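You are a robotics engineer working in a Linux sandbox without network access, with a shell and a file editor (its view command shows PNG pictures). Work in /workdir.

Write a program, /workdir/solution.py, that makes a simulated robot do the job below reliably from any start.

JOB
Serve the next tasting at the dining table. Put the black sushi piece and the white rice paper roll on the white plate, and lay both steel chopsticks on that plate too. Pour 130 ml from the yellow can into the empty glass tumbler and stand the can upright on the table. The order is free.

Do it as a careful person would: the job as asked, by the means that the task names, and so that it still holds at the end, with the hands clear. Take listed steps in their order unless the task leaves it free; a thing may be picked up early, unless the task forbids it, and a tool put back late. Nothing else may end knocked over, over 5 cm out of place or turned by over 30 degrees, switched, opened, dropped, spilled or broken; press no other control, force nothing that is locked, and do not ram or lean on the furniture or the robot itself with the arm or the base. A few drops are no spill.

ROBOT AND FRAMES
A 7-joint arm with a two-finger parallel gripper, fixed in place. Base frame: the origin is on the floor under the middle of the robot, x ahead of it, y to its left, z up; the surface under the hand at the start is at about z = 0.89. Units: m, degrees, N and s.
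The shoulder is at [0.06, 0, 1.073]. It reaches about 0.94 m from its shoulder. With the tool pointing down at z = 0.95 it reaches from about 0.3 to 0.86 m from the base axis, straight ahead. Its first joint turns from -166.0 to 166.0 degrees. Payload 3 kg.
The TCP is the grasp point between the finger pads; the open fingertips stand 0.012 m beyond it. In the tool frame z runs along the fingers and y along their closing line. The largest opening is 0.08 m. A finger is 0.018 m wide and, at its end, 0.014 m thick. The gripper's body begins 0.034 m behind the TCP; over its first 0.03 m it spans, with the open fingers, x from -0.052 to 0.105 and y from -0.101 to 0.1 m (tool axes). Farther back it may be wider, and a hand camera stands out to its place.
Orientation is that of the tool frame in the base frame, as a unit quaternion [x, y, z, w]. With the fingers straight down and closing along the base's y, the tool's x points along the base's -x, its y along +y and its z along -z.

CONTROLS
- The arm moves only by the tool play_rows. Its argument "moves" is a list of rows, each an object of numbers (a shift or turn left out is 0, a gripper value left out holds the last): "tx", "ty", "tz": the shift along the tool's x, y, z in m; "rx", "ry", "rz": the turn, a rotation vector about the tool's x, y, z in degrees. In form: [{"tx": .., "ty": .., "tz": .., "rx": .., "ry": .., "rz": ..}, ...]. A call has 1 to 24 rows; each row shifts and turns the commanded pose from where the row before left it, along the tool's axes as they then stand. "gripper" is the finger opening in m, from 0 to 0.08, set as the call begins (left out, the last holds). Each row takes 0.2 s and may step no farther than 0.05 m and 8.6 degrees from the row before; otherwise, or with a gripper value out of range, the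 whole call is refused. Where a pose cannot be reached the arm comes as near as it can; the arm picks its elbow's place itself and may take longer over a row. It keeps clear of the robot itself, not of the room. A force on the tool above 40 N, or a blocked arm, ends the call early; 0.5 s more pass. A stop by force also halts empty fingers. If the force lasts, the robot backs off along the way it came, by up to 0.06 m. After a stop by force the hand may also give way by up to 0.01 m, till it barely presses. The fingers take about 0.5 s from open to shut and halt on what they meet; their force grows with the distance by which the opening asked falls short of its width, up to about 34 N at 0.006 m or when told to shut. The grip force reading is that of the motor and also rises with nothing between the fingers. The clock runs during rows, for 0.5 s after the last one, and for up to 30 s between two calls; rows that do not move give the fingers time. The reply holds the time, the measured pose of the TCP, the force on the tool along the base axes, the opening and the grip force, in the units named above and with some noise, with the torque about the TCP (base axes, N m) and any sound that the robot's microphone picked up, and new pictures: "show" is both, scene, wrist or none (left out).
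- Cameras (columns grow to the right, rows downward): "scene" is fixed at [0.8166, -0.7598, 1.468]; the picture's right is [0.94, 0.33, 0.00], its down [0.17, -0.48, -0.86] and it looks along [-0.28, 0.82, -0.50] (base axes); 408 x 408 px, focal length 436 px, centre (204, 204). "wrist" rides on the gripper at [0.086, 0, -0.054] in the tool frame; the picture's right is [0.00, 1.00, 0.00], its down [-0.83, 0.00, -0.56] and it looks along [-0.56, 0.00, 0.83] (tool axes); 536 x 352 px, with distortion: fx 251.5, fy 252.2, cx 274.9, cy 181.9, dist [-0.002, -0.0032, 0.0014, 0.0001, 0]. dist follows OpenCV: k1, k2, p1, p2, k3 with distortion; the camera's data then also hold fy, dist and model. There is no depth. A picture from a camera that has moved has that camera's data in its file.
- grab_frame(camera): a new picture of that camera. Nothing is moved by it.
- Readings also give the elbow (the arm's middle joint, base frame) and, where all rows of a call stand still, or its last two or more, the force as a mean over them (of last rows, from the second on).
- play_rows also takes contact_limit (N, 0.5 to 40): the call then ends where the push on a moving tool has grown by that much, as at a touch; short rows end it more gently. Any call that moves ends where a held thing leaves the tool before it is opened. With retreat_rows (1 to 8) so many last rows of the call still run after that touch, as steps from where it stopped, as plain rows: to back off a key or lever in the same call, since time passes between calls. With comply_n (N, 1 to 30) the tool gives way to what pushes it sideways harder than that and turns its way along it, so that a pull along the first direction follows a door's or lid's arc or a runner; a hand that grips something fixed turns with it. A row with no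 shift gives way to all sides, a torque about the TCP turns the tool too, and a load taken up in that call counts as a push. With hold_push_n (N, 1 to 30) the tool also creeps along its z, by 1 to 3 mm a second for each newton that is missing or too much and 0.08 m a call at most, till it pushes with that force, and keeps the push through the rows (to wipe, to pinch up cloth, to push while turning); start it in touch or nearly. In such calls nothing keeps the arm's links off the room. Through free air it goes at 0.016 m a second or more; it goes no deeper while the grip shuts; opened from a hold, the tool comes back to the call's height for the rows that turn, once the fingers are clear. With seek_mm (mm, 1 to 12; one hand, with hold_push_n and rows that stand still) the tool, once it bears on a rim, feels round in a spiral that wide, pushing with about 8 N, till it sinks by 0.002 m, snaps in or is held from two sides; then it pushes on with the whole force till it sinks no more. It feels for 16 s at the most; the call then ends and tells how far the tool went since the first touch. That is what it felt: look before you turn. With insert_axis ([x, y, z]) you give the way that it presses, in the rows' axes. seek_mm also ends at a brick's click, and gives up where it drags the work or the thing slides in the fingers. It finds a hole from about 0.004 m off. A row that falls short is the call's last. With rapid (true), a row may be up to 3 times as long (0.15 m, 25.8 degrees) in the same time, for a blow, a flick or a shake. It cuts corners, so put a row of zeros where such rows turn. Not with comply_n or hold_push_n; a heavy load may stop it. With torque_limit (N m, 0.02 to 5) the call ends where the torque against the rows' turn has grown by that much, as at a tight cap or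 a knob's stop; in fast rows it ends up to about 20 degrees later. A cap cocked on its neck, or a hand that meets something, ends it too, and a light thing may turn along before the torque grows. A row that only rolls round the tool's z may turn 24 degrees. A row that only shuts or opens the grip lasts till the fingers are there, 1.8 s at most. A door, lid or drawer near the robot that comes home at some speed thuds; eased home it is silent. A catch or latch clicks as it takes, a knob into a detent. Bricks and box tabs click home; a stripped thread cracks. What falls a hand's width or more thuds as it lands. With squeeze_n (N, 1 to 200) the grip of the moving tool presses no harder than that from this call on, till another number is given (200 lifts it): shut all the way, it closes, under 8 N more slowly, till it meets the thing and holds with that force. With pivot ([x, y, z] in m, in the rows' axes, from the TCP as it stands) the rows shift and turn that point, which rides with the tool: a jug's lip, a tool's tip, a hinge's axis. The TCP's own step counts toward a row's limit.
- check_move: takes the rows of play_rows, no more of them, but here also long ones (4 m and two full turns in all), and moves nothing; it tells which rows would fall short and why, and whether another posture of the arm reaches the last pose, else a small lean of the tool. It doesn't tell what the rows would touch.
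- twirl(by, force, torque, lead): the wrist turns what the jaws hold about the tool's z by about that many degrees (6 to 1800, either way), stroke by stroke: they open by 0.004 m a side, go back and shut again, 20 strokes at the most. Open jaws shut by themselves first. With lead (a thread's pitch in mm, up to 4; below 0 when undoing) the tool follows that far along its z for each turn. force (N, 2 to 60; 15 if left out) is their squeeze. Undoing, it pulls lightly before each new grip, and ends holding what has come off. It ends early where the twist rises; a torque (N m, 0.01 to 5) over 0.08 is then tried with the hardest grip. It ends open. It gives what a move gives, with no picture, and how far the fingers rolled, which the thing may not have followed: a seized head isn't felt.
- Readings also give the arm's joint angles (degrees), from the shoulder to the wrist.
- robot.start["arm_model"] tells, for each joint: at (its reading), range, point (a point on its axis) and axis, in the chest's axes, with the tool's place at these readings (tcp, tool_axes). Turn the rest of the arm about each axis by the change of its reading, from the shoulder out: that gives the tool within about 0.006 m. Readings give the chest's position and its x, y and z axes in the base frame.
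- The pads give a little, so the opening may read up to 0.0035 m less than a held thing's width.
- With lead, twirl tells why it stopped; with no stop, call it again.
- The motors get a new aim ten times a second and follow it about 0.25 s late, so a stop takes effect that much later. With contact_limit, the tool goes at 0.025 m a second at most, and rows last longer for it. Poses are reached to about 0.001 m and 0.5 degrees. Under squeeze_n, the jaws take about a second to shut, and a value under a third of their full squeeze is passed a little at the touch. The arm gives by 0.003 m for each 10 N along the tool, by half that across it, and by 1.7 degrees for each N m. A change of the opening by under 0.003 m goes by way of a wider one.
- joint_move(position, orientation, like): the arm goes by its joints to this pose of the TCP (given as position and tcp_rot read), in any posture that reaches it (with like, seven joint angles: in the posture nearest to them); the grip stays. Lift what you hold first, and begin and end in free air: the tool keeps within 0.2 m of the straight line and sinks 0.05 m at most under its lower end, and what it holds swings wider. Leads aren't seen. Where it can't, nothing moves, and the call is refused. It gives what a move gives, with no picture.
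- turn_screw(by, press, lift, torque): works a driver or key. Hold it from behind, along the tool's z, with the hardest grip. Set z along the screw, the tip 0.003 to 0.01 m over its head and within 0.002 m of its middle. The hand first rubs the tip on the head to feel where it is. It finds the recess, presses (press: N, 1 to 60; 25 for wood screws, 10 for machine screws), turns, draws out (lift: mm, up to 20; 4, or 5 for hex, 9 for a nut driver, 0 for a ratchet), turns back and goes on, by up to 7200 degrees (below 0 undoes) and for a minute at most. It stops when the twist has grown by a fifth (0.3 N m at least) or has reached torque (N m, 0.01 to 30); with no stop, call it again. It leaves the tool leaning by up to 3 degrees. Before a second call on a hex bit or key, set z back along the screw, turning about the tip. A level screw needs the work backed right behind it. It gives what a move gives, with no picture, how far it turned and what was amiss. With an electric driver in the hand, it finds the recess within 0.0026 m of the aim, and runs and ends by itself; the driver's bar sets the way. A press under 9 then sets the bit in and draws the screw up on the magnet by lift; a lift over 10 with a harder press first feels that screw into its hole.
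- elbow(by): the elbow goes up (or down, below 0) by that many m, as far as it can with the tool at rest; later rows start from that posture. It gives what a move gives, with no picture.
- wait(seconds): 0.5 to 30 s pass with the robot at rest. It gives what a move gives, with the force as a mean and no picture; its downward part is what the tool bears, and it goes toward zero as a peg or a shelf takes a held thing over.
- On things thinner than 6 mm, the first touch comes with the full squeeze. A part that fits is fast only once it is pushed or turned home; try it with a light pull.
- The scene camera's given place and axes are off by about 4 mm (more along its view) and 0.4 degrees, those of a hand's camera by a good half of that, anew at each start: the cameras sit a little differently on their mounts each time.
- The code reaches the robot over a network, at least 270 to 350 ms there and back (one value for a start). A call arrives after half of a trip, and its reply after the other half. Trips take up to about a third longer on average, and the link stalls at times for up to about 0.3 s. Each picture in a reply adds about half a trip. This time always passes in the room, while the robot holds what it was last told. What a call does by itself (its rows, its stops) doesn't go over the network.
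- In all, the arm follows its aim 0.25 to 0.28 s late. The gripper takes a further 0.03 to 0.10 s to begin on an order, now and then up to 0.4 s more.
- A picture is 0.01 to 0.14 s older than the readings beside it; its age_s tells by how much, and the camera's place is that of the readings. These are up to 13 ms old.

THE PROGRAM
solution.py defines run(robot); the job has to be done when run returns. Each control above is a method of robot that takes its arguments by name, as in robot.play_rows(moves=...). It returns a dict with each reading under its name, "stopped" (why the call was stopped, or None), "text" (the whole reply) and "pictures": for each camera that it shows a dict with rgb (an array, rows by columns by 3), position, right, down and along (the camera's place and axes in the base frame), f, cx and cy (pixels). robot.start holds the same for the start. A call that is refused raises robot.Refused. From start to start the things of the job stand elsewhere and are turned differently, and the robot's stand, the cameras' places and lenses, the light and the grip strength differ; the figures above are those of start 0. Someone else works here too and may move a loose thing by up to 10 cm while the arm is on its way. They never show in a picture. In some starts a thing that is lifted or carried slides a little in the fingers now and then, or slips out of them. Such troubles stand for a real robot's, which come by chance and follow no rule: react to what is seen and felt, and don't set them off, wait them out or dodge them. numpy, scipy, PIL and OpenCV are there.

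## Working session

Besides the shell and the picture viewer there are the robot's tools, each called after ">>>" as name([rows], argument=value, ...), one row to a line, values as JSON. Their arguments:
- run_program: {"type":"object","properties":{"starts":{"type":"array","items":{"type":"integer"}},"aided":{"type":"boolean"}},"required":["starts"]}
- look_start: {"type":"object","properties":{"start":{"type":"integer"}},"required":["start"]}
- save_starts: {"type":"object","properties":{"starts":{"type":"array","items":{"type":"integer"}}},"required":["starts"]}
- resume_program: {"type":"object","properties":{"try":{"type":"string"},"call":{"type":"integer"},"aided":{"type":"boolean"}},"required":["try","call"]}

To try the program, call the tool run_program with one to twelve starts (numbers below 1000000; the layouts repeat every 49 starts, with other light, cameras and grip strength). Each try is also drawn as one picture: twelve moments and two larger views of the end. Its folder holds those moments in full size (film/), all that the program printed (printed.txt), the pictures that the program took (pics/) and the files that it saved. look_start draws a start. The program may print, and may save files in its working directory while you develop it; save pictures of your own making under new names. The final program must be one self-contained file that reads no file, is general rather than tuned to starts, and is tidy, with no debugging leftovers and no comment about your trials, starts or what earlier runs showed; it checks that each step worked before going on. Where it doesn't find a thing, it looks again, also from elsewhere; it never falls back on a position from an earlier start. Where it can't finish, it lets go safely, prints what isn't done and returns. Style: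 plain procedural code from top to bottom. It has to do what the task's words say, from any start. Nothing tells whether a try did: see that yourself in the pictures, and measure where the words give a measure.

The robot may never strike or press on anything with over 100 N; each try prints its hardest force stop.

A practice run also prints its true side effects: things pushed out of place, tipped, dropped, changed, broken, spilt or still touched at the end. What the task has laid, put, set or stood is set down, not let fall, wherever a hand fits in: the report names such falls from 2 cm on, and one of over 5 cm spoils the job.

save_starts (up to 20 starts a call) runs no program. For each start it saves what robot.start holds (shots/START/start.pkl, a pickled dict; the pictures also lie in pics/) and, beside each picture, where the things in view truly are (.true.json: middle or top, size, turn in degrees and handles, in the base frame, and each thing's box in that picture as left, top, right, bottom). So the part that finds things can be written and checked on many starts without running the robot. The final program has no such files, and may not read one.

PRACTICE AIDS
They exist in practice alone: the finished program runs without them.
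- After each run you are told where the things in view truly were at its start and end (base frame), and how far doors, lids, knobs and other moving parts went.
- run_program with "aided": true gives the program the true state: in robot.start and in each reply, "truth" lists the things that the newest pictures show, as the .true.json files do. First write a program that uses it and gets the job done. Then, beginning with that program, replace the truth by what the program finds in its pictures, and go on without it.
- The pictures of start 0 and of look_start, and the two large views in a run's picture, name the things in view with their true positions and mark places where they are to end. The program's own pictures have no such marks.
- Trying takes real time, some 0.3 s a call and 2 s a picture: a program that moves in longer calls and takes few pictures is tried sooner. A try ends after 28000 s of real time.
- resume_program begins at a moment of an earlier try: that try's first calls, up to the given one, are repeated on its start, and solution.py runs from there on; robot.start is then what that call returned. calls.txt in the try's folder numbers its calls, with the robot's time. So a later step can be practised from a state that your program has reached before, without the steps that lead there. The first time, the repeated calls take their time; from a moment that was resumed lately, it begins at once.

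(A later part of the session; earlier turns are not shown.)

```bash
cd /workdir; cp dev/final_v1.py solution.py; sed -n 9,70p runs/039_start41/log.txt | cut -c1-190
```

```text
 226.6 learn_table -> None [0.4233 0.1028 1.1159] 0.079 
 248.1    see_plate [2v n12] plate [0.4804 0.0035] yaw 0 sc 0.82
 248.1 locate plate -> plate [0.4804 0.0035] yaw 0 sc 0.82 [0.5778 0.0617 1.1159] 0.079 
 248.1 choose_layout -> 270.4956335570465 [0.5778 0.0617 1.1159] 0.079 
 257.3    see_chopstick [2v n14] chopstick [ 0.8348 -0.0828] yaw 131 sc 0.73
 257.3 locate chopstick 2 -> chopstick 2 [ 0.8348 -0.0828] yaw 131 sc 0.73 [ 0.8    -0.1676  1.12  ] 0.079 
 257.3 serving_grasps 450 ([0.787, -0.056, 0.907], 55, 160, 54.55)
 257.3 dragging_poses 857 ([0.898, -0.204, 0.911], 48, 190, 2.84)
 272.2    see_chopstick [1v n15] chopstick [ 0.8296 -0.0882] yaw 131 sc 0.14
 272.2    see_chopstick [1v n15] chopstick [ 0.8643 -0.1303] yaw 134 sc 0.16
 272.2 is_unmoved chopstick 2 [ 0.8348 -0.0828] yaw 131 sc 0.73 -> False [ 0.8545 -0.2012  0.9583] 0.079 
 272.2 TROUBLE in drag_clear the chopstick may have been moved [ 0.8545 -0.2012  0.9583] 0.079
 287.1    see_plate [2v n17] plate [0.4804 0.0035] yaw 0 sc 0.81
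 287.1 locate plate -> plate [0.4804 0.0035] yaw 0 sc 0.81 [0.5592 0.0841 1.1155] 0.079 
 287.1 choose_layout -> 270.48643710513187 [0.5592 0.0841 1.1155] 0.079 
 295.9    see_chopstick [2v n19] chopstick [ 0.8348 -0.0828] yaw 131 sc 0.75
 295.9 locate chopstick 2 -> chopstick 2 [ 0.8348 -0.0828] yaw 131 sc 0.75 [ 0.8009 -0.1706  1.1196] 0.079 
 295.9 serving_grasps 450 ([0.787, -0.056, 0.907], 55, 160, 54.55)
 295.9 dragging_poses 857 ([0.898, -0.204, 0.911], 48, 190, 2.84)
 321.1 lower_to_touch 0.908947305182035 0.02 2 -> None [ 0.897  -0.2036  0.9101] 0.079 
 321.1 way_out chopstick 2 [ 0.8348 -0.0828] yaw 131 sc 0.75 -> [-0.   -0.12  0.  ] [ 0.897  -0.2036  0.9101] 0.079 
 326.1 PUSH [ 0.8954 -0.3232  0.9094] [-0.5, -0.4, -0.2]
 327.7 PUSH [ 0.8977 -0.3242  0.9302] [-0.2, -1.3, 0.4]
 327.7 drag_clear chopstick 2 [ 0.8348 -0.0828] yaw 131 sc 0.75 -> None [ 0.8977 -0.3242  0.9302] 0.079 
 335.7    see_chopstick [2v n21] chopstick [ 0.8347 -0.0857] yaw 131 sc 0.79
 335.7    see_chopstick [1v n21] chopstick [ 0.8378 -0.089 ] yaw 131 sc 0.69
 335.7    see_chopstick [1v n21] chopstick [ 0.8334 -0.0844] yaw 131 sc 0.81
 347.8    see_chopstick [2v n23] chopstick [ 0.8362 -0.087 ] yaw 131 sc 0.82
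 347.8 locate chopstick 2 -> chopstick 2 [ 0.8362 -0.087 ] yaw 131 sc 0.82 [ 0.7776 -0.16    1.1197] 0.079 
 347.8 serving_grasps 446 ([0.789, -0.06, 0.907], 55, 161, 52.9)
 364.1 TROUBLE in pick the hand met something on its way to the chopstick [ 0.754  -0.0449  0.96  ] 0.0787
 374.9    see_plate [2v n25] plate [0.4804 0.0034] yaw 0 sc 0.81
 374.9 locate plate -> plate [0.4804 0.0034] yaw 0 sc 0.81 [0.5594 0.084  1.1154] 0.0793 
 374.9 choose_layout -> 270.4822118733296 [0.5594 0.084  1.1154] 0.0793 
 384.1    see_chopstick [2v n27] chopstick [ 0.8366 -0.0882] yaw 131 sc 0.77
 384.1 locate chopstick 2 -> chopstick 2 [ 0.8366 -0.0882] yaw 131 sc 0.77 [ 0.8016 -0.1742  1.1202] 0.0793 
 384.1 serving_grasps 440 ([0.797, -0.043, 0.907], 55, 159, 64.37)
 384.1 dragging_poses 841 ([0.886, -0.179, 0.911], 48, 203, 2.04)
 399.2    see_chopstick [1v n28] chopstick [ 0.8367 -0.0923] yaw 128 sc 0.56
 399.2    see_chopstick [1v n28] chopstick [ 0.8488 -0.1076] yaw 128 sc 0.57
 399.2 is_unmoved chopstick 2 [ 0.8366 -0.0882] yaw 131 sc 0.77 -> True [ 0.8418 -0.1852  0.9594] 0.0793 
 413.1 lower_to_touch 0.908947305182035 0.02 2 -> None [ 0.8866 -0.1802  0.9095] 0.0793 
 413.1 way_out chopstick 2 [ 0.8366 -0.0882] yaw 131 sc 0.77 -> [-0.    -0.105  0.   ] [ 0.8866 -0.1802  0.9095] 0.0793 
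 417.7 PUSH [ 0.8877 -0.2838  0.9088] [-0.1, 0.2, 0.0]
 419.5 PUSH [ 0.8864 -0.2857  0.9312] [-0.3, -0.3, 0.3]
 419.5 drag_clear chopstick 2 [ 0.8366 -0.0882] yaw 131 sc 0.77 -> None [ 0.8864 -0.2857  0.9312] 0.0793 
 428.0    see_chopstick [2v n30] chopstick [ 0.8349 -0.1214] yaw 130 sc 0.77
 428.0    see_chopstick [1v n30] chopstick [ 0.8351 -0.1214] yaw 131 sc 0.77
 428.0    see_chopstick [1v n30] chopstick [ 0.8335 -0.12  ] yaw 130 sc 0.78
 441.5    see_chopstick [2v n32] chopstick [ 0.8366 -0.1229] yaw 131 sc 0.81
 441.5 locate chopstick 2 -> chopstick 2 [ 0.8366 -0.1229] yaw 131 sc 0.81 [ 0.7747 -0.1933  1.1192] 0.0793 
 441.5 serving_grasps 423 ([0.789, -0.096, 0.907], 55, 163, 57.11)
 454.7    see_chopstick [1v n33] chopstick [ 0.8341 -0.1218] yaw 130 sc 0.67
 454.7    see_chopstick [1v n33] chopstick [ 0.8141 -0.0977] yaw 130 sc 0.68
 454.7 is_unmoved chopstick 2 [ 0.8366 -0.1229] yaw 131 sc 0.81 -> True [ 0.7569 -0.0799  0.9598] 0.0793 
 466.1 lower_to_touch 0.9049920124586274 0.02 2 -> None [ 0.7803 -0.093   0.9251] 0.0793 
 474.9 TROUBLE in pick the fingers did not get hold of the chopstick [ 0.7811 -0.0931  0.9253] 0.0789
```

```bash
cd /workdir; ls; cmp solution.py dev/final_v1.py && echo same; wc -l solution.py src/*; ls dev | head -100; ls runs | tail -30
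```

```text
__pycache__
dev
pics
runs
shots
solution.py
src
start0
same
  1460 solution.py
   160 src/p1_head.py
   164 src/p2_arm.py
   376 src/p3_vision.py
   132 src/p4_find.py
   288 src/p5_plan.py
   362 src/p6_steps.py
  2942 total
base.py
build.sh
collect.py
e40.py
e41.py
e42.py
e43.py
e44.py
e45.py
e46.py
e47.py
e48.py
ed.py
ends.py
exp_aside.py
exp_can.py
exp_can2.py
exp_can3.py
exp_can4.py
exp_close.py
exp_cov.py
exp_hem.py
exp_slip.py
exp_stick.py
exp_weigh.py
final_v1.py
kin.py
lib.py
m1.png
m2.png
m3.png
mont.py
mot.py
o1.txt
o2.txt
pics.py
shim.py
showlog.py
src_v13
src_v14
src_v15
src_v16
src_v17
stats.py
t1.py
t_a.py
t_b.py
t_board.py
t_cal.py
t_close.py
t_cov.py
t_facet.py
t_false.py
t_hem.py
t_hem2.py
t_hold.py
t_lid.py
t_map.py
t_mover.py
t_mv.py
t_nudge.py
t_null.py
t_plan.py
t_reg.py
t_reg2.py
t_route.py
t_slide.py
t_slide2.py
t_spoon.py
t_st.py
t_su.py
t_sv.py
t_wall.py
t_wood.py
t_y.py
tab.py
029_start64
029_start66
029_start69
030_start54
031_start51
031_start57
031_start58
031_start60
031_start67
031_start72
031_start75
031_start83
032_start60
033_start60
034_start60
035_start57
035_start60
035_start83
036_start35
036_start36
036_start37
036_start38
036_start39
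037_start40
037_start41
037_start42
037_start43
037_start44
038_start41
039_start41
```

```bash
cd /workdir; cmp solution.py dev/final_v1.py && echo same; cat src/p1_head.py src/p2_arm.py
```

```text
same
"""Serves a tasting: two chopsticks, the sushi piece and the rice paper roll go onto the plate,
and 130 ml go from the can into the tumbler.

Things are found with the wrist camera, set down by touch, and the drink is measured by weight.
Lengths are in m, angles in degrees, places in the base frame. A pose is a pair (place, axes).
"""
import itertools

import cv2
import numpy as np
from scipy.ndimage import grey_erosion, maximum_filter1d
from scipy.optimize import least_squares
from scipy.spatial.transform import Rotation

UP = np.array([0.0, 0.0, 1.0])
TABLE, BOARD, PLATE_FLOOR, PLATE_RIM, TUMBLER_RIM, CAN_TOP = 0.89, 0.945, 0.898, 0.91, 0.982, 1.01
CUTLERY_TOP, CLUTTER_TOP, FOOD_TOP, BOX_TOP = 0.896, 0.925, 0.992, 1.04
FREE_AIR = 1.1
NEARBY, EVERYWHERE = 0.14, 0.95
CELL = 0.008  # of the height map

# Outlines from above: half length, half width, corner radius.
OUTLINE = {
    'table': (0.7, 0.4125, 0.01), 'board': (0.231, 0.18, 0.015), 'plate': (0.099, 0.099, 0.099),
    'tumbler': (0.0385, 0.0385, 0.0385), 'can': (0.033, 0.033, 0.033), 'lid': (0.028, 0.028, 0.028),
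    'chopstick': (0.115, 0.002, 0.002), 'sushi': (0.02, 0.013, 0.012), 'roll': (0.047, 0.022, 0.018),
}
HEIGHT = {'plate': 0.02, 'tumbler': 0.092, 'can': 0.12, 'chopstick': 0.005, 'sushi': 0.031, 'roll': 0.047}

# The least score at which a close look counts as having found a thing.
SURE = {'plate': 0.35, 'tumbler': 0.4, 'can': 0.25, 'chopstick': 0.5, 'sushi': 0.7, 'roll': 0.75}
UNSEEN = 0.25  # the score of a stretch of chopstick that the plate may hide

# Opening on the way in, squeeze (N), and the least and greatest width of a good hold.
GRIP = {
    'chopstick': (0.03, 12, 0.001, 0.009), 'sushi': (0.056, 4, 0.012, 0.045),
    'roll': (0.058, 6, 0.03, 0.054), 'can': (0.08, 8, 0.0603, 0.072),
}

# Places on the plate, along and across the way the chopsticks lie, in the order of serving.
SLOTS = {'chopstick 1': (0, 0.057), 'chopstick 2': (0, 0.032), 'sushi': (0.05, -0.022), 'roll': (-0.027, -0.023)}

PORTION = 130.0  # ml
NEWTON_PER_ML = 0.00981
HALF_TILT = 48  # here the camera looks past the can at the tumbler
DRY_TILT = 63  # up to this tilt nothing leaves the can
ML_PER_DEGREE = 8.5  # what leaves it for each further degree
CAN_PITCH = 45
CAN_SQUEEZE = 28  # N, once the can is seated between the pads
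CAN_NECK = 0.057  # the fingers shut no further: snapping at the neck of a can that slips would flick it over
CAN_HOLD = (0.005, 0.024)  # the can is held this far short of its axis and below its top
CAN_SIDES = 14  # its wall has so many flats, one of them right below the hole
CAMERA = np.array([0.086, 0.0, -0.054])  # in the tool frame

state = {}  # the robot, its last reply, the pictures of the table and the thing in the hand
known = {}  # where each thing was last seen


class Trouble(Exception):
    """A step did not work."""


# ---------------------------------------------------------------- geometry

def direction(angle):
    a = np.radians(angle)
    return np.stack([np.cos(a), np.sin(a), 0 * a], -1)


def spin(angle, axis=UP):
    return Rotation.from_rotvec(np.radians(angle) * axis).as_matrix()


def wrap(angle):
    return (angle + 180) % 360 - 180


def at_height(p, z):
    return np.array([p[0], p[1], z])


def apart(a, b):
    return np.linalg.norm((a - b)[..., :2], axis=-1)


def bearing(p):
    """Direction of a place as seen from the arm's first axis."""
    d = p - state['axis']
    return np.degrees(np.arctan2(d[..., 1], d[..., 0]))


def reach(p):
    return apart(p, state['axis'])


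def polar(angle, radius, z):
    return at_height(state['axis'] + radius * direction(angle), z)


def tool_axes(azimuth, pitch):
    """Fingers pointing toward azimuth and by pitch below the level, with the camera on top."""
    u, b = direction(azimuth), np.radians(pitch)
    x, z = np.sin(b) * u + np.cos(b) * UP, np.cos(b) * u - np.sin(b) * UP
    return np.stack([x, np.cross(z, x), z], -1)


def azimuth_of(axes):
    return np.degrees(np.arctan2(axes[0, 1], -axes[1, 1]))


def heading(p, axes):
    """The tool's turn about the vertical against its bearing, counted as the last joint runs."""
    twist = np.degrees(np.arctan2(-axes[..., 1, 0] - axes[..., 0, 1], axes[..., 1, 1] - axes[..., 0, 0]))
    return wrap(twist - bearing(p) - 42) + 42


def outside(name, along, across):
    """Distance from the outline of a thing, below 0 within it."""
    length, width, corner = OUTLINE[name]
    a, b = abs(along) - length + corner, abs(across) - width + corner
    return np.hypot(np.maximum(a, 0), np.maximum(b, 0)) + np.minimum(np.maximum(a, b), 0) - corner


def distance_to(thing, points):
    d = points - thing['at']
    return outside(thing['name'], d @ direction(thing['yaw']), d @ direction(thing['yaw'] + 90))


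def level_grid(centre, half, step, z):
    ticks = step * np.arange(-round(half / step), round(half / step) + 1)
    x, y = np.meshgrid(centre[0] + ticks, centre[1] + ticks)
    return np.stack([x, y, z + 0 * x], -1)


def block(x, y, z):
    """Points that fill a box with these ranges."""
    ticks = [np.linspace(lo, hi, 1 + int(np.ceil((hi - lo) / 0.014))) for lo, hi in (x, y, z)]
    return np.stack(np.meshgrid(*ticks), -1).reshape(-1, 3)


def finger_points(opening):
    """The two fingers in the tool frame."""
    sections = ((0.012, 0, 0.014), (-0.008, 0, 0.016), (-0.034, 0.005, 0.027))
    one = np.array([(x, opening / 2 + y, z) for x in (-0.009, 0.009) for z, *sides in sections for y in sides])
    return [one, one * [1, -1, 1]]


def body_points(thing):
    """Points that fill a thing where it stands."""
    length, width, _ = OUTLINE[thing['name']]
    points = block((-length, length), (-width, width), (0, HEIGHT[thing['name']]))
    points = points[outside(thing['name'], points[:, 0], points[:, 1]) < 0.003]
    return points @ spin(thing['yaw']).T + at_height(thing['at'], thing['foot'])


# Palm, camera, the box across from it and the wrist, in the tool frame.
HAND = np.concatenate([
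    block((-0.022, 0.022), (-0.101, 0.101), (-0.09, -0.034)), block((0.07, 0.11), (-0.018, 0.018), (-0.08, -0.04)),
    block((-0.052, -0.025), (-0.02, 0.02), (-0.075, -0.036)), block((-0.06, 0.06), (-0.06, 0.06), (-0.24, -0.115))[::3],
])


# ---------------------------------------------------------------- the arm

def learn_arm(start):
    model, chest, frame = start['arm_model'], np.array(start['chest position']), np.array(start['chest axes'])
    axis = np.array(model['axis']) @ frame
    state['arm'] = dict(
        at=np.radians(model['at']), range=np.radians(model['range']), point=np.array(model['point']) @ frame + chest,
        axis=axis / np.linalg.norm(axis, axis=1, keepdims=True), tcp=model['tcp'] @ frame + chest,
        tool=Rotation.from_matrix((np.array(model['tool_axes']) @ frame).T).as_matrix())
    state['axis'] = at_height(state['arm']['point'][0], 0)


def forward(joints):
    """Places, axes and Jacobians of the tool for rows of joint angles in radians."""
    arm = state['arm']
    turn, shift, axes, points = np.tile(np.eye(3), (len(joints), 1, 1)), 0, [], []
    for axis, point, angle in zip(arm['axis'], arm['point'], (joints - arm['at']).T):
        axes.append(turn @ axis)
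        points.append(turn @ point + shift)
        turn = turn @ Rotation.from_rotvec(np.outer(angle, axis)).as_matrix()
        shift = points[-1] - turn @ point
    tcp, axes, points = turn @ arm['tcp'] + shift, np.stack(axes, 1), np.stack(points, 1)
    jacobian = np.concatenate([np.cross(axes, tcp[:, None] - points), 0.3 * axes], 2).swapaxes(1, 2)
    return tcp, turn @ arm['tool'], jacobian


def solve(poses, joints=None):
    """Joint angles for each pose, and the room in degrees that they leave: below 0 for a pose out of reach."""
    places, axes = (np.array(part) for part in zip(*poses))
    low, high = state['arm']['range'].T
    if joints is None:
        joints = np.tile(np.radians([0, 10, 0, 110, 0, 65, 0]), (len(places), 1))
        joints[:, 0], joints[:, 6] = np.radians(bearing(places)), -np.radians(heading(places, axes))
    for settling in np.arange(30) >= 24:
        tcp, tool, jacobian = forward(joints)
        miss = np.c_[places - tcp, 0.3 * Rotation.from_matrix(axes @ tool.swapaxes(1, 2)).as_rotvec()]
        ease = -0.25 * ((2 * joints - low - high) / (high - low)) ** 5 - 0.05 * joints * (np.arange(7) == 2)
        ease = (ease * ~settling)[..., None]
        damped = jacobian @ jacobian.swapaxes(1, 2) + 1e-4 * np.eye(6)
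        step = (ease + jacobian.swapaxes(1, 2) @ np.linalg.solve(damped, miss[..., None] - jacobian @ ease))[..., 0]
        joints = np.clip(joints + step / np.maximum(1, abs(step).max(1, keepdims=True) / 0.3), low, high)
    room = np.minimum(joints - low, high - joints).min(1)
    room = np.degrees(np.minimum(room, joints[:, 3] - np.radians(27)))
    return joints, np.where(np.linalg.norm(miss, axis=1) < 0.002, room, -90)


def solve_paths(paths):
    """For paths of equal length: the joint angles at their ends and the least room on the way."""
    joints, least = None, np.inf
    for poses in zip(*paths):
        joints, room = solve(poses, joints)
        least = np.minimum(least, room)
    return joints, least


def call(control, **arguments):
    try:
        reply = getattr(state['robot'], control)(**arguments)
    except state['robot'].Refused as refusal:
        raise Trouble(f'{control} was refused: {refusal}')
    if 'position' in reply:
        state['reply'] = reply
    return reply


def pose():
    return np.array(state['reply']['position']), Rotation.from_quat(state['reply']['tcp_rot']).as_matrix()


def rows_along(path, step, turn):
    """Rows that lead from the present pose through the poses of a path."""
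    rows = []
    for (p0, axes0), (p1, axes1) in zip([pose(), *path], path):
        rotation = Rotation.from_matrix(axes0.T @ axes1).as_rotvec(degrees=True)
        count = max(1, int(np.ceil(max(np.linalg.norm(p1 - p0) / step, np.linalg.norm(rotation) / turn))))
        for i in range(count):
            shift = (axes0 @ spin(i / count, rotation)).T @ (p1 - p0)
            rows.append(dict(zip(('tx', 'ty', 'tz', 'rx', 'ry', 'rz'), (np.r_[shift, rotation] / count).tolist())))
    return rows


def can_follow(path):
    some = [path[i] for i in np.unique(np.linspace(0, len(path) - 1, 24).round().astype(int))]
    return 'would fall short' not in call('check_move', moves=rows_along(some, np.inf, np.inf))


def check_hold():
    """Raises if the thing that was in the hand is gone; it is then sought below where that happened."""
    held = state['held']
    if held and state['reply']['gripper_width'] < GRIP[held['name']][2]:
        known[held['key']]['at'] = at_height(pose()[0], held['at'][2])
        state['held'] = None
        raise Trouble(f"the {held['name']} slipped out of the fingers")


def follow(path, step=0.025, **options):
    """Moves along a path. Tells whether a touch ended the move, which only a move with contact_limit may do."""
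    rows = rows_along(path, step, 6.0) + [{}]
    for first in range(0, len(rows), 24):
        stopped = call('play_rows', moves=rows[first:first + 24], **options)['stopped']
        if stopped and 'force' not in stopped:
            call('play_rows', moves=[{}] * 5)
        check_hold()
        if stopped and 'contact_limit' in options and 'force' in stopped:
            return True
        if stopped:
            raise Trouble(f'a move was stopped: {stopped}')
    (p, axes), (goal, goal_axes) = pose(), path[-1]
    if np.linalg.norm(p - goal) > 0.012 or Rotation.from_matrix(axes.T @ goal_axes).magnitude() > np.radians(3):
        raise Trouble('a move fell short')
    return False


def set_fingers(opening, **options):
    call('play_rows', moves=[{}], gripper=float(np.clip(opening, 0, 0.08)), **options)
    return call('play_rows', moves=[{}] * 2)['gripper_width']


def above(p, axes):
    """The pose in free air over a low one; far out it is drawn in, to stay within reach."""
    climb = max(0, FREE_AIR - p[2])
    return polar(bearing(p), reach(p) - 0.35 * climb * (reach(p) > 0.68), p[2] + climb), axes


def rise():
    p, axes = pose()
    if p[2] < FREE_AIR - 0.015:
        back = p - 0.04 * axes[:, 2]
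        follow([(back, axes), above(back, axes)])


def jump(goal, joints):
    """Takes the empty hand through free air to a pose; tells whether it got there."""
    rise()
    try:
        call('joint_move', position=goal[0].tolist(), orientation=Rotation.from_matrix(goal[1]).as_quat().tolist(),
             like=np.degrees(joints).tolist())
    except Trouble:
        return False
    return np.linalg.norm(pose()[0] - goal[0]) < 0.01


def lower_to_touch(z, margin, force):
    """Lowers the hand until it feels the support that is expected with the hand at height z."""
    p, axes = pose()
    follow([(at_height(p, min(p[2], z + margin)), axes)], 0.004, contact_limit=force + 1)
    for _ in range(4):
        before = pose()[0][2]
        if not follow([(at_height(p, z - 0.012), axes)], 0.001, contact_limit=force):
            raise Trouble('nothing was felt below the hand')
        if pose()[0][2] < z + 0.004 or pose()[0][2] > before - 0.002:
            break
    if pose()[0][2] > z + margin + 0.005:
        raise Trouble('something is in the way below the hand')


def weigh(seconds):
    """Mean upward force on the hand."""
    count = int(np.ceil(seconds / 30))
    force = np.mean([call('wait', seconds=seconds / count)['mean force'][2] for _ in range(count)])
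    check_hold()
    return force
```

```bash
cd /workdir; cat src/p5_plan.py
```

```text
# ---------------------------------------------------------------- planning

def obstacles(*without):
    """The height map with the known things and the robot's own column in it, a little widened."""
    grid, fixed = state['grid'], state['fixed']
    heights = np.where(fixed == FOOD_TOP, np.maximum(spread(-spread(-fixed, 3), 3), BOARD), fixed)
    for key, thing in known.items():
        if 'foot' in thing and key not in without:
            covered = distance_to(thing, grid) < 0.004
            heights[covered] = np.maximum(heights[covered], thing['foot'] + HEIGHT[thing['name']])
    heights[reach(grid) < 0.11] = FREE_AIR
    return spread(heights, 3)


def depth_in(heights, points):
    """How far each point lies below the height map."""
    grid = state['grid']
    cells = np.clip(((points - grid[0, 0])[..., :2] / CELL).round().astype(int), 0, len(grid) - 1)
    return heights[cells[..., 1], cells[..., 0]] - points[..., 2]


def crowding(heights, poses, points=HAND):
    """For each pose: 0 where points of the tool keep clear of everything, else a cost that grows with the overlap."""
    overlap = np.array([np.maximum(depth_in(heights, p + points @ axes.T) + 0.005, 0) for p, axes in poses])
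    return overlap.max(1) / 0.004 + overlap.sum(1) / 0.1


def cramp(room):
    """The cost of being near the limits of the joints."""
    return np.where(room < 2, np.inf, np.maximum(0, 12 - room) / 8)


def brink(points):
    """The cost of holding a thing near the edge of the table or beyond it."""
    return np.maximum(0, distance_to(known['table'], points) + 0.08) / 0.04


def moved(thing, grasp, centre, turn, foot):
    """The hand's pose when a thing in this grasp has been turned and stood on another place."""
    p = centre + spin(turn) @ (grasp[0] - thing['at'])
    return at_height(p, grasp[0][2] + foot - thing['foot']), spin(turn) @ grasp[1]


def as_held(thing, grasp):
    """A thing as it is once the fingers have shut: they draw a can or a chopstick to their middle."""
    p, axes = grasp
    if thing['name'] not in ('can', 'chopstick'):
        return dict(thing)
    return dict(thing, at=thing['at'] + axes[:, 1] * ((p - thing['at']) @ axes[:, 1]), yaw=azimuth_of(axes))


def opening_for(thing, grasp):
    return min(0.08, GRIP[thing['name']][0] + 3 * max(0, distance_to(thing, grasp[0])))


def slot_place(key, layout):
    return known['plate']['at'] + spin(layout) @ np.r_[SLOTS[key], 0]


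def slot_poses(thing, grasp):
    """The hand's two poses, half a turn apart, that put a thing on its place on the plate."""
    centre = slot_place(thing['key'], state['layout'])
    foot = resting_height(thing['name'], centre)
    return [moved(thing, grasp, centre, state['layout'] + flip - thing['yaw'], foot) for flip in (0, 180)]


def choose_layout():
    """The way the chopsticks are to lie, so that their ends are free and the hand has room all over the plate."""
    plate = known['plate']['at']
    layouts = bearing(plate) + np.arange(0, 360, 15)
    heights = spread(obstacles('plate', *SLOTS), 5)
    poses = [(at_height(slot_place(key, layout), 0.92), tool_axes(layout + flip, pitch))
             for layout in layouts for key in SLOTS for pitch in (90, 65) for flip in (0, 180)]
    hand = (np.minimum(cramp(solve(poses)[1]), 9) + crowding(heights, poses)).reshape(len(layouts), -1, 2)
    chopsticks = block((-0.115, 0.115), (SLOTS['chopstick 2'][1], SLOTS['chopstick 1'][1]), (0, 0))
    ends = crowding(heights, [(plate, spin(layout)) for layout in layouts], chopsticks)
    radial = abs(np.cos(np.radians(layouts - layouts[0])))
    return layouts[np.argmin(hand.min(2).sum(1) + 0.3 * hand.mean((1, 2)) + 0.3 * ends + 0.1 * radial)]


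def approach(grasp):
    """From a grasp back out into free air."""
    p, axes = grasp
    before = p - 0.065 * axes[:, 2], axes
    return [grasp, (p + 0.02 * UP, axes), before, above(*before)]


def rank_grasps(thing, grasps, cost, opening=None):
    """The grasps that the arm can make, best first, each with the joint angles for the pose above it and its cost."""
    heights, thin = obstacles(thing['key']), thing['name'] == 'chopstick'
    paths = [approach(grasp) for grasp in grasps]
    joints, room = solve_paths(paths)
    cost = cost + cramp(room) + crowding(heights, grasps) + crowding(heights, [path[2] for path in paths])
    beside = np.where(heights > thing['foot'] + (0.003 if thin else 0.015), heights, 0)
    for i, grasp in enumerate(grasps):
        fingers = np.concatenate(finger_points(opening or opening_for(thing, grasp)))
        cost[i] += (0.5 if thin else 0.15) * crowding(beside, [grasp], fingers)[0]
        for p, axes in state['blocked']:
            if apart(p, grasp[0]) < 0.015 and abs(axes - grasp[1]).max() < 0.2:
                cost[i] = 1.3 * cost[i] + 2
    return [(grasps[i], joints[i], cost[i]) for i in np.argsort(cost) if np.isfinite(cost[i])]


def serving_grasps(thing):
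    """Grasps across a chopstick or a piece of food from which it can also be put on the plate. Where room is short,
    the hand leans, rolls, takes hold off the middle, or comes down aside of a chopstick or askew to it."""
    shifts = np.linspace(-0.06, 0.06, 7)
    lift, *choices = {
        'chopstick': (0.002, (100, 90, 80, 70, 62, 55), (0,), shifts, (0, -0.027, 0.027), (0, -25, 25)),
        'sushi': (0.005, (100, 90, 80, 70, 60), (0, -10, 10, -18, 18), (0,), (0,), (0,)),
        'roll': (0.013, (100, 90, 80, 72, 65, 58), (0, -8, 8, -16, 16), (0, -0.012, 0.012), (0,), (0,)),
    }[thing['name']]
    along, grasps, cost = direction(thing['yaw']), [], []
    for flip, pitch, roll, shift, aside, skew in itertools.product((0, 180), *choices):
        axes = spin(roll, along) @ tool_axes(thing['yaw'] + flip + skew, pitch)
        tips = -(np.concatenate(finger_points(GRIP[thing['name']][0])) @ axes[2]).min()
        p = thing['at'] + shift * along + aside * (1 - abs(skew) / 100) * axes[:, 1]
        grasps.append((at_height(p, thing['foot'] + max(tips + 0.002, 0.012 + lift)), axes))
        off_middle = shift / OUTLINE[thing['name']][0]
        cost.append(abs(pitch - 90) / 25 + abs(roll) / 14 + 9 * off_middle ** 2 + abs(aside) / 0.05 + abs(skew) / 35)
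    places = [p for grasp in grasps for p in slot_poses(as_held(thing, grasp), grasp)]
    placing = cramp(solve(places)[1]) + crowding(obstacles(thing['key']), places)
    return rank_grasps(thing, grasps, np.array(cost) + placing.reshape(-1, 2).min(1))


def dragging_poses(chopstick):
    """Poses in which one fingertip of the open hand rests on a chopstick; if it leans, its edge hooks behind it."""
    fingers, poses, cost = np.concatenate(finger_points(0.08)), [], []
    choices = np.arange(0, 360, 15), (90, 65, 48), (-1, 1), np.linspace(-0.1, 0.1, 11)
    for turn, pitch, side, shift in itertools.product(*choices):
        axes = tool_axes(chopstick['yaw'] + turn, pitch)
        spot = at_height(chopstick['at'], TABLE + 0.004) + shift * direction(chopstick['yaw'])
        p = spot - axes @ [0 if pitch == 90 else -0.012, side * 0.046, 0.012]
        points = p + fingers @ axes.T
        gap = min(distance_to(known['plate'], points[points[:, 2] < PLATE_RIM + 0.005]).min(),
                  distance_to(known['board'], points).min())
        poses.append((p, axes))
        cost.append((90 - pitch) / 50 + abs(shift) / 0.05 + max(0, 0.005 - gap) / 0.0002)
    return rank_grasps(chopstick, poses, np.array(cost), 0.08)


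def way_out(chopstick):
    """The shift by which the hand can drag a chopstick over the free table to where there is room to take it."""
    shifts = [length * direction(angle) for length in np.arange(0.03, 0.16, 0.015) for angle in range(0, 360, 15)]
    heights, beside_plate = obstacles(chopstick['key']), obstacles('plate', chopstick['key'])
    grasps = [(at_height(chopstick['at'] + shift, TABLE + 0.014), tool_axes(chopstick['yaw'] + flip, 90))
              for shift in shifts for flip in (0, 180)]
    cost = (np.minimum(cramp(solve(grasps)[1]), 2) + crowding(spread(heights, 3), grasps) / 3).reshape(-1, 2).min(1)
    (p, axes), points = pose(), body_points(chopstick)
    for i, shift in enumerate(shifts):
        way = np.outer(np.linspace(0, 1, 9), shift)
        gaps = distance_to(known['plate'], points + way[:, None]).min(1)
        cost[i] += (gaps[0] - gaps.min() + max(0, 0.035 - gaps[-1])) / 0.003
        cost[i] += depth_in(beside_plate, points + way[2:, None]).max() / 0.004
        cost[i] += crowding(heights, [(p + step, axes) for step in way[2::2]]).max()
        cost[i] += brink(chopstick['at'] + shift) + brink(p + shift) + np.linalg.norm(shift) / 0.1
    return shifts[np.argmin(cost)]


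def can_grasp(centre, azimuth, pitch=CAN_PITCH):
    return at_height(centre, CAN_TOP - CAN_HOLD[1]) - CAN_HOLD[0] * direction(azimuth), tool_axes(azimuth, pitch)


def pour_pose(can, pour, tilt):
    """The hand's pose at a tilt of the held can. The can pours toward pour['toward'], which is pour['offset'] left of
    the fingers' azimuth. It starts beside the tumbler, with its foot pour['foot'] over the table, and its lip comes
    in over the rim as low as its wall allows."""
    (p, axes), ahead, a = can['grasp'], direction(pour['toward']), np.radians(tilt)
    tip = spin(tilt, np.cross(UP, ahead))
    turn = tip @ spin(pour['toward'] - pour['offset'] - azimuth_of(axes))
    for_wall = TUMBLER_RIM + min(0.048, (0.016 + 0.028 * np.cos(a)) / max(np.sin(a), 0.01))
    for_foot = TABLE + pour['foot'] + HEIGHT['can'] * np.cos(a) + 0.006 * np.sin(a)
    lip = at_height(known['tumbler']['at'], max(for_wall, for_foot)) - ahead * (0.012 + 0.0012 * max(0, 55 - tilt))
    return lip - tip @ (0.026 * ahead) + turn @ (p - at_height(can['at'], CAN_TOP)), turn @ axes


def possible_pours():
    """The ways to tilt the can over the tumbler, best first. Tilted sideways, it twists the grip less."""
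    pours = [dict(offset=offset, toward=bearing(known['tumbler']['at']) + side, foot=foot)
             for offset in range(-45, 46, 15) for side in range(-180, 180, 15) for foot in (0.02, 0.065)]
    p, axes = can_grasp(np.zeros(3), 0)
    can = dict(name='can', at=np.zeros(3), yaw=0, foot=TABLE, grasp=(p, axes))
    paths = [[pour_pose(can, pour, tilt) for tilt in (0, 25, 45, 65, 80, 95)] for pour in pours]
    load = np.concatenate([HAND, (body_points(can) - p) @ axes])
    heights = obstacles('can', 'tumbler')
    room = solve_paths(paths)[1]
    cost = cramp(room - 4) - room / 100 + [crowding(heights, path, load).max() for path in paths]
    risk = np.array([10 * (pour['foot'] - 0.02) + (45 - abs(pour['offset'])) / 100 + 0.5 * brink(path[0][0])
                     for pour, path in zip(pours, paths)])
    return [dict(pours[i], cost=cost[i] + risk[i]) for i in np.argsort(cost + risk) if cost[i] < 1.5]


def pours_for(pours, offset):
    """The pours that suit a can whose hole lies this far left of the fingers' azimuth, best first."""
    fitting = [dict(pour, cost=pour['cost'] + abs(wrap(offset - pour['offset'])) / 12) for pour in pours]
    return sorted((pour for pour in fitting if abs(wrap(offset - pour['offset'])) <= 15), key=lambda pour: pour['cost'])


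def can_grasps(can, pours):
    """Grasps of the can; those from which it can be poured at once come first. The fingers hold best on its flats."""
    options = list(itertools.product(can['opening'] + np.arange(0, 360, 90 / CAN_SIDES), (CAN_PITCH, 36, 28)))
    fitting = [pours_for(pours, can['opening'] - azimuth) if pitch == CAN_PITCH else [] for azimuth, pitch in options]
    azimuths, pitches = np.array(options).T
    cost = np.array([fit[0]['cost'] if fit else 4.5 for fit in fitting]) + (CAN_PITCH - pitches) / 10
    cost += abs(wrap(azimuths - bearing(can['at']))) / 400 + abs(wrap(CAN_SIDES * (azimuths - can['opening']))) / 90
    return rank_grasps(can, [can_grasp(can['at'], *option) for option in options], cost)


def standing_poses(pours):
    """Poses that stand the held can on a free part of the table.
    Given pours, the can is turned so that it suits one of them when it is taken anew."""
    can, grid, heights = state['held'], state['grid'], obstacles('can')
    gap = CELL * cv2.distanceTransform((heights < TABLE + 0.003).astype(np.uint8), cv2.DIST_L2, 5)
    free = (gap > 0.045) & (distance_to(known['table'], grid) < -0.08) & (reach(grid) > 0.38) & (reach(grid) < 0.8)
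    cost = apart(grid, pose()[0]) + 3 * np.maximum(0, 0.09 - gap) + 2 * np.maximum(0, reach(grid) - 0.62)
    cost[~free] = np.inf
    spots = []
    while len(spots) < 6 and np.isfinite(cost.min()):
        spots.append(grid[np.unravel_index(np.argmin(cost), cost.shape)])
        cost[apart(grid, spots[-1]) < 0.06] = np.inf
    turns, options = np.arange(0, 360, 10), []
    for order, spot in enumerate(spots + [can['at']]):
        poses = [moved(can, can['grasp'], spot, turn, TABLE) for turn in turns]
        cost = cramp(solve_paths([approach(p) for p in poses])[1]) + crowding(heights, poses) + 0.15 * order
        cost += [abs(heading(*p) - heading(*pose())) / 150 for p in poses]
        if pours:
            again = [can_grasp(spot, azimuth) for azimuth in turns]
            ease = cramp(solve_paths([approach(p) for p in again])[1] - 4) + crowding(heights, again)
            fit = np.array([(pours_for(pours, can['opening'] + turn) or [dict(cost=9)])[0]['cost'] for turn in turns])
            cost += np.minimum(ease + fit[np.subtract.outer(turns, turns) % 360 // 10], 9).min(1)
        options += [(c, p, dict(can, at=at_height(spot, CAN_TOP))) for c, p in zip(cost, poses) if np.isfinite(c)]
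    return [option[1:] for option in sorted(options, key=lambda option: option[0])]


def cheapest_cells(toll, first, last):
    """The cells on the cheapest way through a block of tolls above 0."""
    steps = np.array(list(itertools.product((-1, 0, 1), repeat=3)))
    lengths = np.linalg.norm(steps, axis=1)
    toll = np.pad(toll, 1, constant_values=np.inf)
    left = np.full(toll.shape, np.inf)
    left[tuple(last + 1)] = 0
    for _ in range(sum(toll.shape)):
        left = np.minimum(left, toll + grey_erosion(left, structure=-lengths.reshape(3, 3, 3)))
    cells = [first + 1]
    while left[tuple(cells[-1])] > 0:
        around = cells[-1] + steps
        cells.append(around[np.argmin(left[tuple(around.T)] + lengths)])
    return np.array(cells) - 1


def route(goal, clearance):
    """A way for the held thing to a place over a goal. It leads round what stands on the table rather than over it,
    so that the thing stays low. The way is sought by bearing, reach and the part of its turn that the hand has made."""
    (p0, axes0), (p1, axes1), held = pose(), goal, state['held']
    (angle0, angle1), (reach0, reach1) = bearing(np.array([p0, p1])), reach(np.array([p0, p1]))
    turn = heading(p1, axes1) - heading(p0, axes0)
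    lean = Rotation.from_matrix(axes0.T @ spin(angle0 - angle1 - turn) @ axes1).as_rotvec(degrees=True)
    parts = np.linspace(0, 1, 2 + int((abs(turn) + np.linalg.norm(lean)) / 10))
    angles = np.unique(np.r_[np.arange(min(angle0, angle1) - 18, max(angle0, angle1) + 18, 1.5), angle0, angle1])
    inmost, outmost = min(reach0, reach1, 0.55) - 0.1, max(reach0, reach1) + 0.12
    radii = np.unique(np.r_[np.arange(inmost, outmost, 0.015), reach0, reach1])

    def pose_at(part, angle, radius, z):
        return polar(angle, radius, z), spin(angle - angle0 + part * turn) @ axes0 @ spin(part, lean)

    heights, hand = obstacles(held['key']), p0 + HAND @ axes0.T
    for point in hand[depth_in(heights, hand) > 0]:  # there is nothing where the hand is
        heights = np.where(apart(state['grid'], point) < 0.011, np.minimum(heights, point[2] - 0.008), heights)
    points = np.concatenate([HAND + 0.012 * axes0[2], held['points'], *finger_points(held['width'])])

    def least_heights(ground, part, angle, radii):
        p, axes = pose_at(part, angle, 0, 0)
        return depth_in(ground, p + np.outer(radii, direction(angle))[:, None] + points @ axes.T).max(1)

    with_skirt = heights + 0.1 * (spread(heights, 5) + spread(heights, 9) - 2 * heights)
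    lift = np.array([[least_heights(with_skirt, part, angle, radii) for angle in angles] for part in parts])
    room = solve([pose_at(part, angle0, radius, max(p0[2], p1[2]) + 0.01) for part in parts for radius in radii])[1]
    toll = 0.1 + (lift - lift.min()) / 0.004 + 5 * np.minimum(cramp(room), 20).reshape(len(parts), 1, -1)
    toll += 4 * brink(state['axis'] + direction(angles)[:, None] * radii[:, None])
    first, last = (np.array([part, angles.searchsorted(angle), radii.searchsorted(radius)])
                   for part, angle, radius in ((0, angle0, reach0), (len(parts) - 1, angle1, reach1)))
    way = [(parts[i], angles[j], radii[k]) for i, j, k in cheapest_cells(toll, first, last)]
    z = maximum_filter1d([least_heights(heights, *place)[0] + clearance for place in way], 3)
    z[0], z[-1] = max(z[0], p0[2]), max(z[-1], p1[2])
    z = (z - 0.02 * abs(np.subtract.outer(range(len(z)), range(len(z))))).max(1)
    return [pose_at(*place, height) for place, height in zip(way, z)]
```

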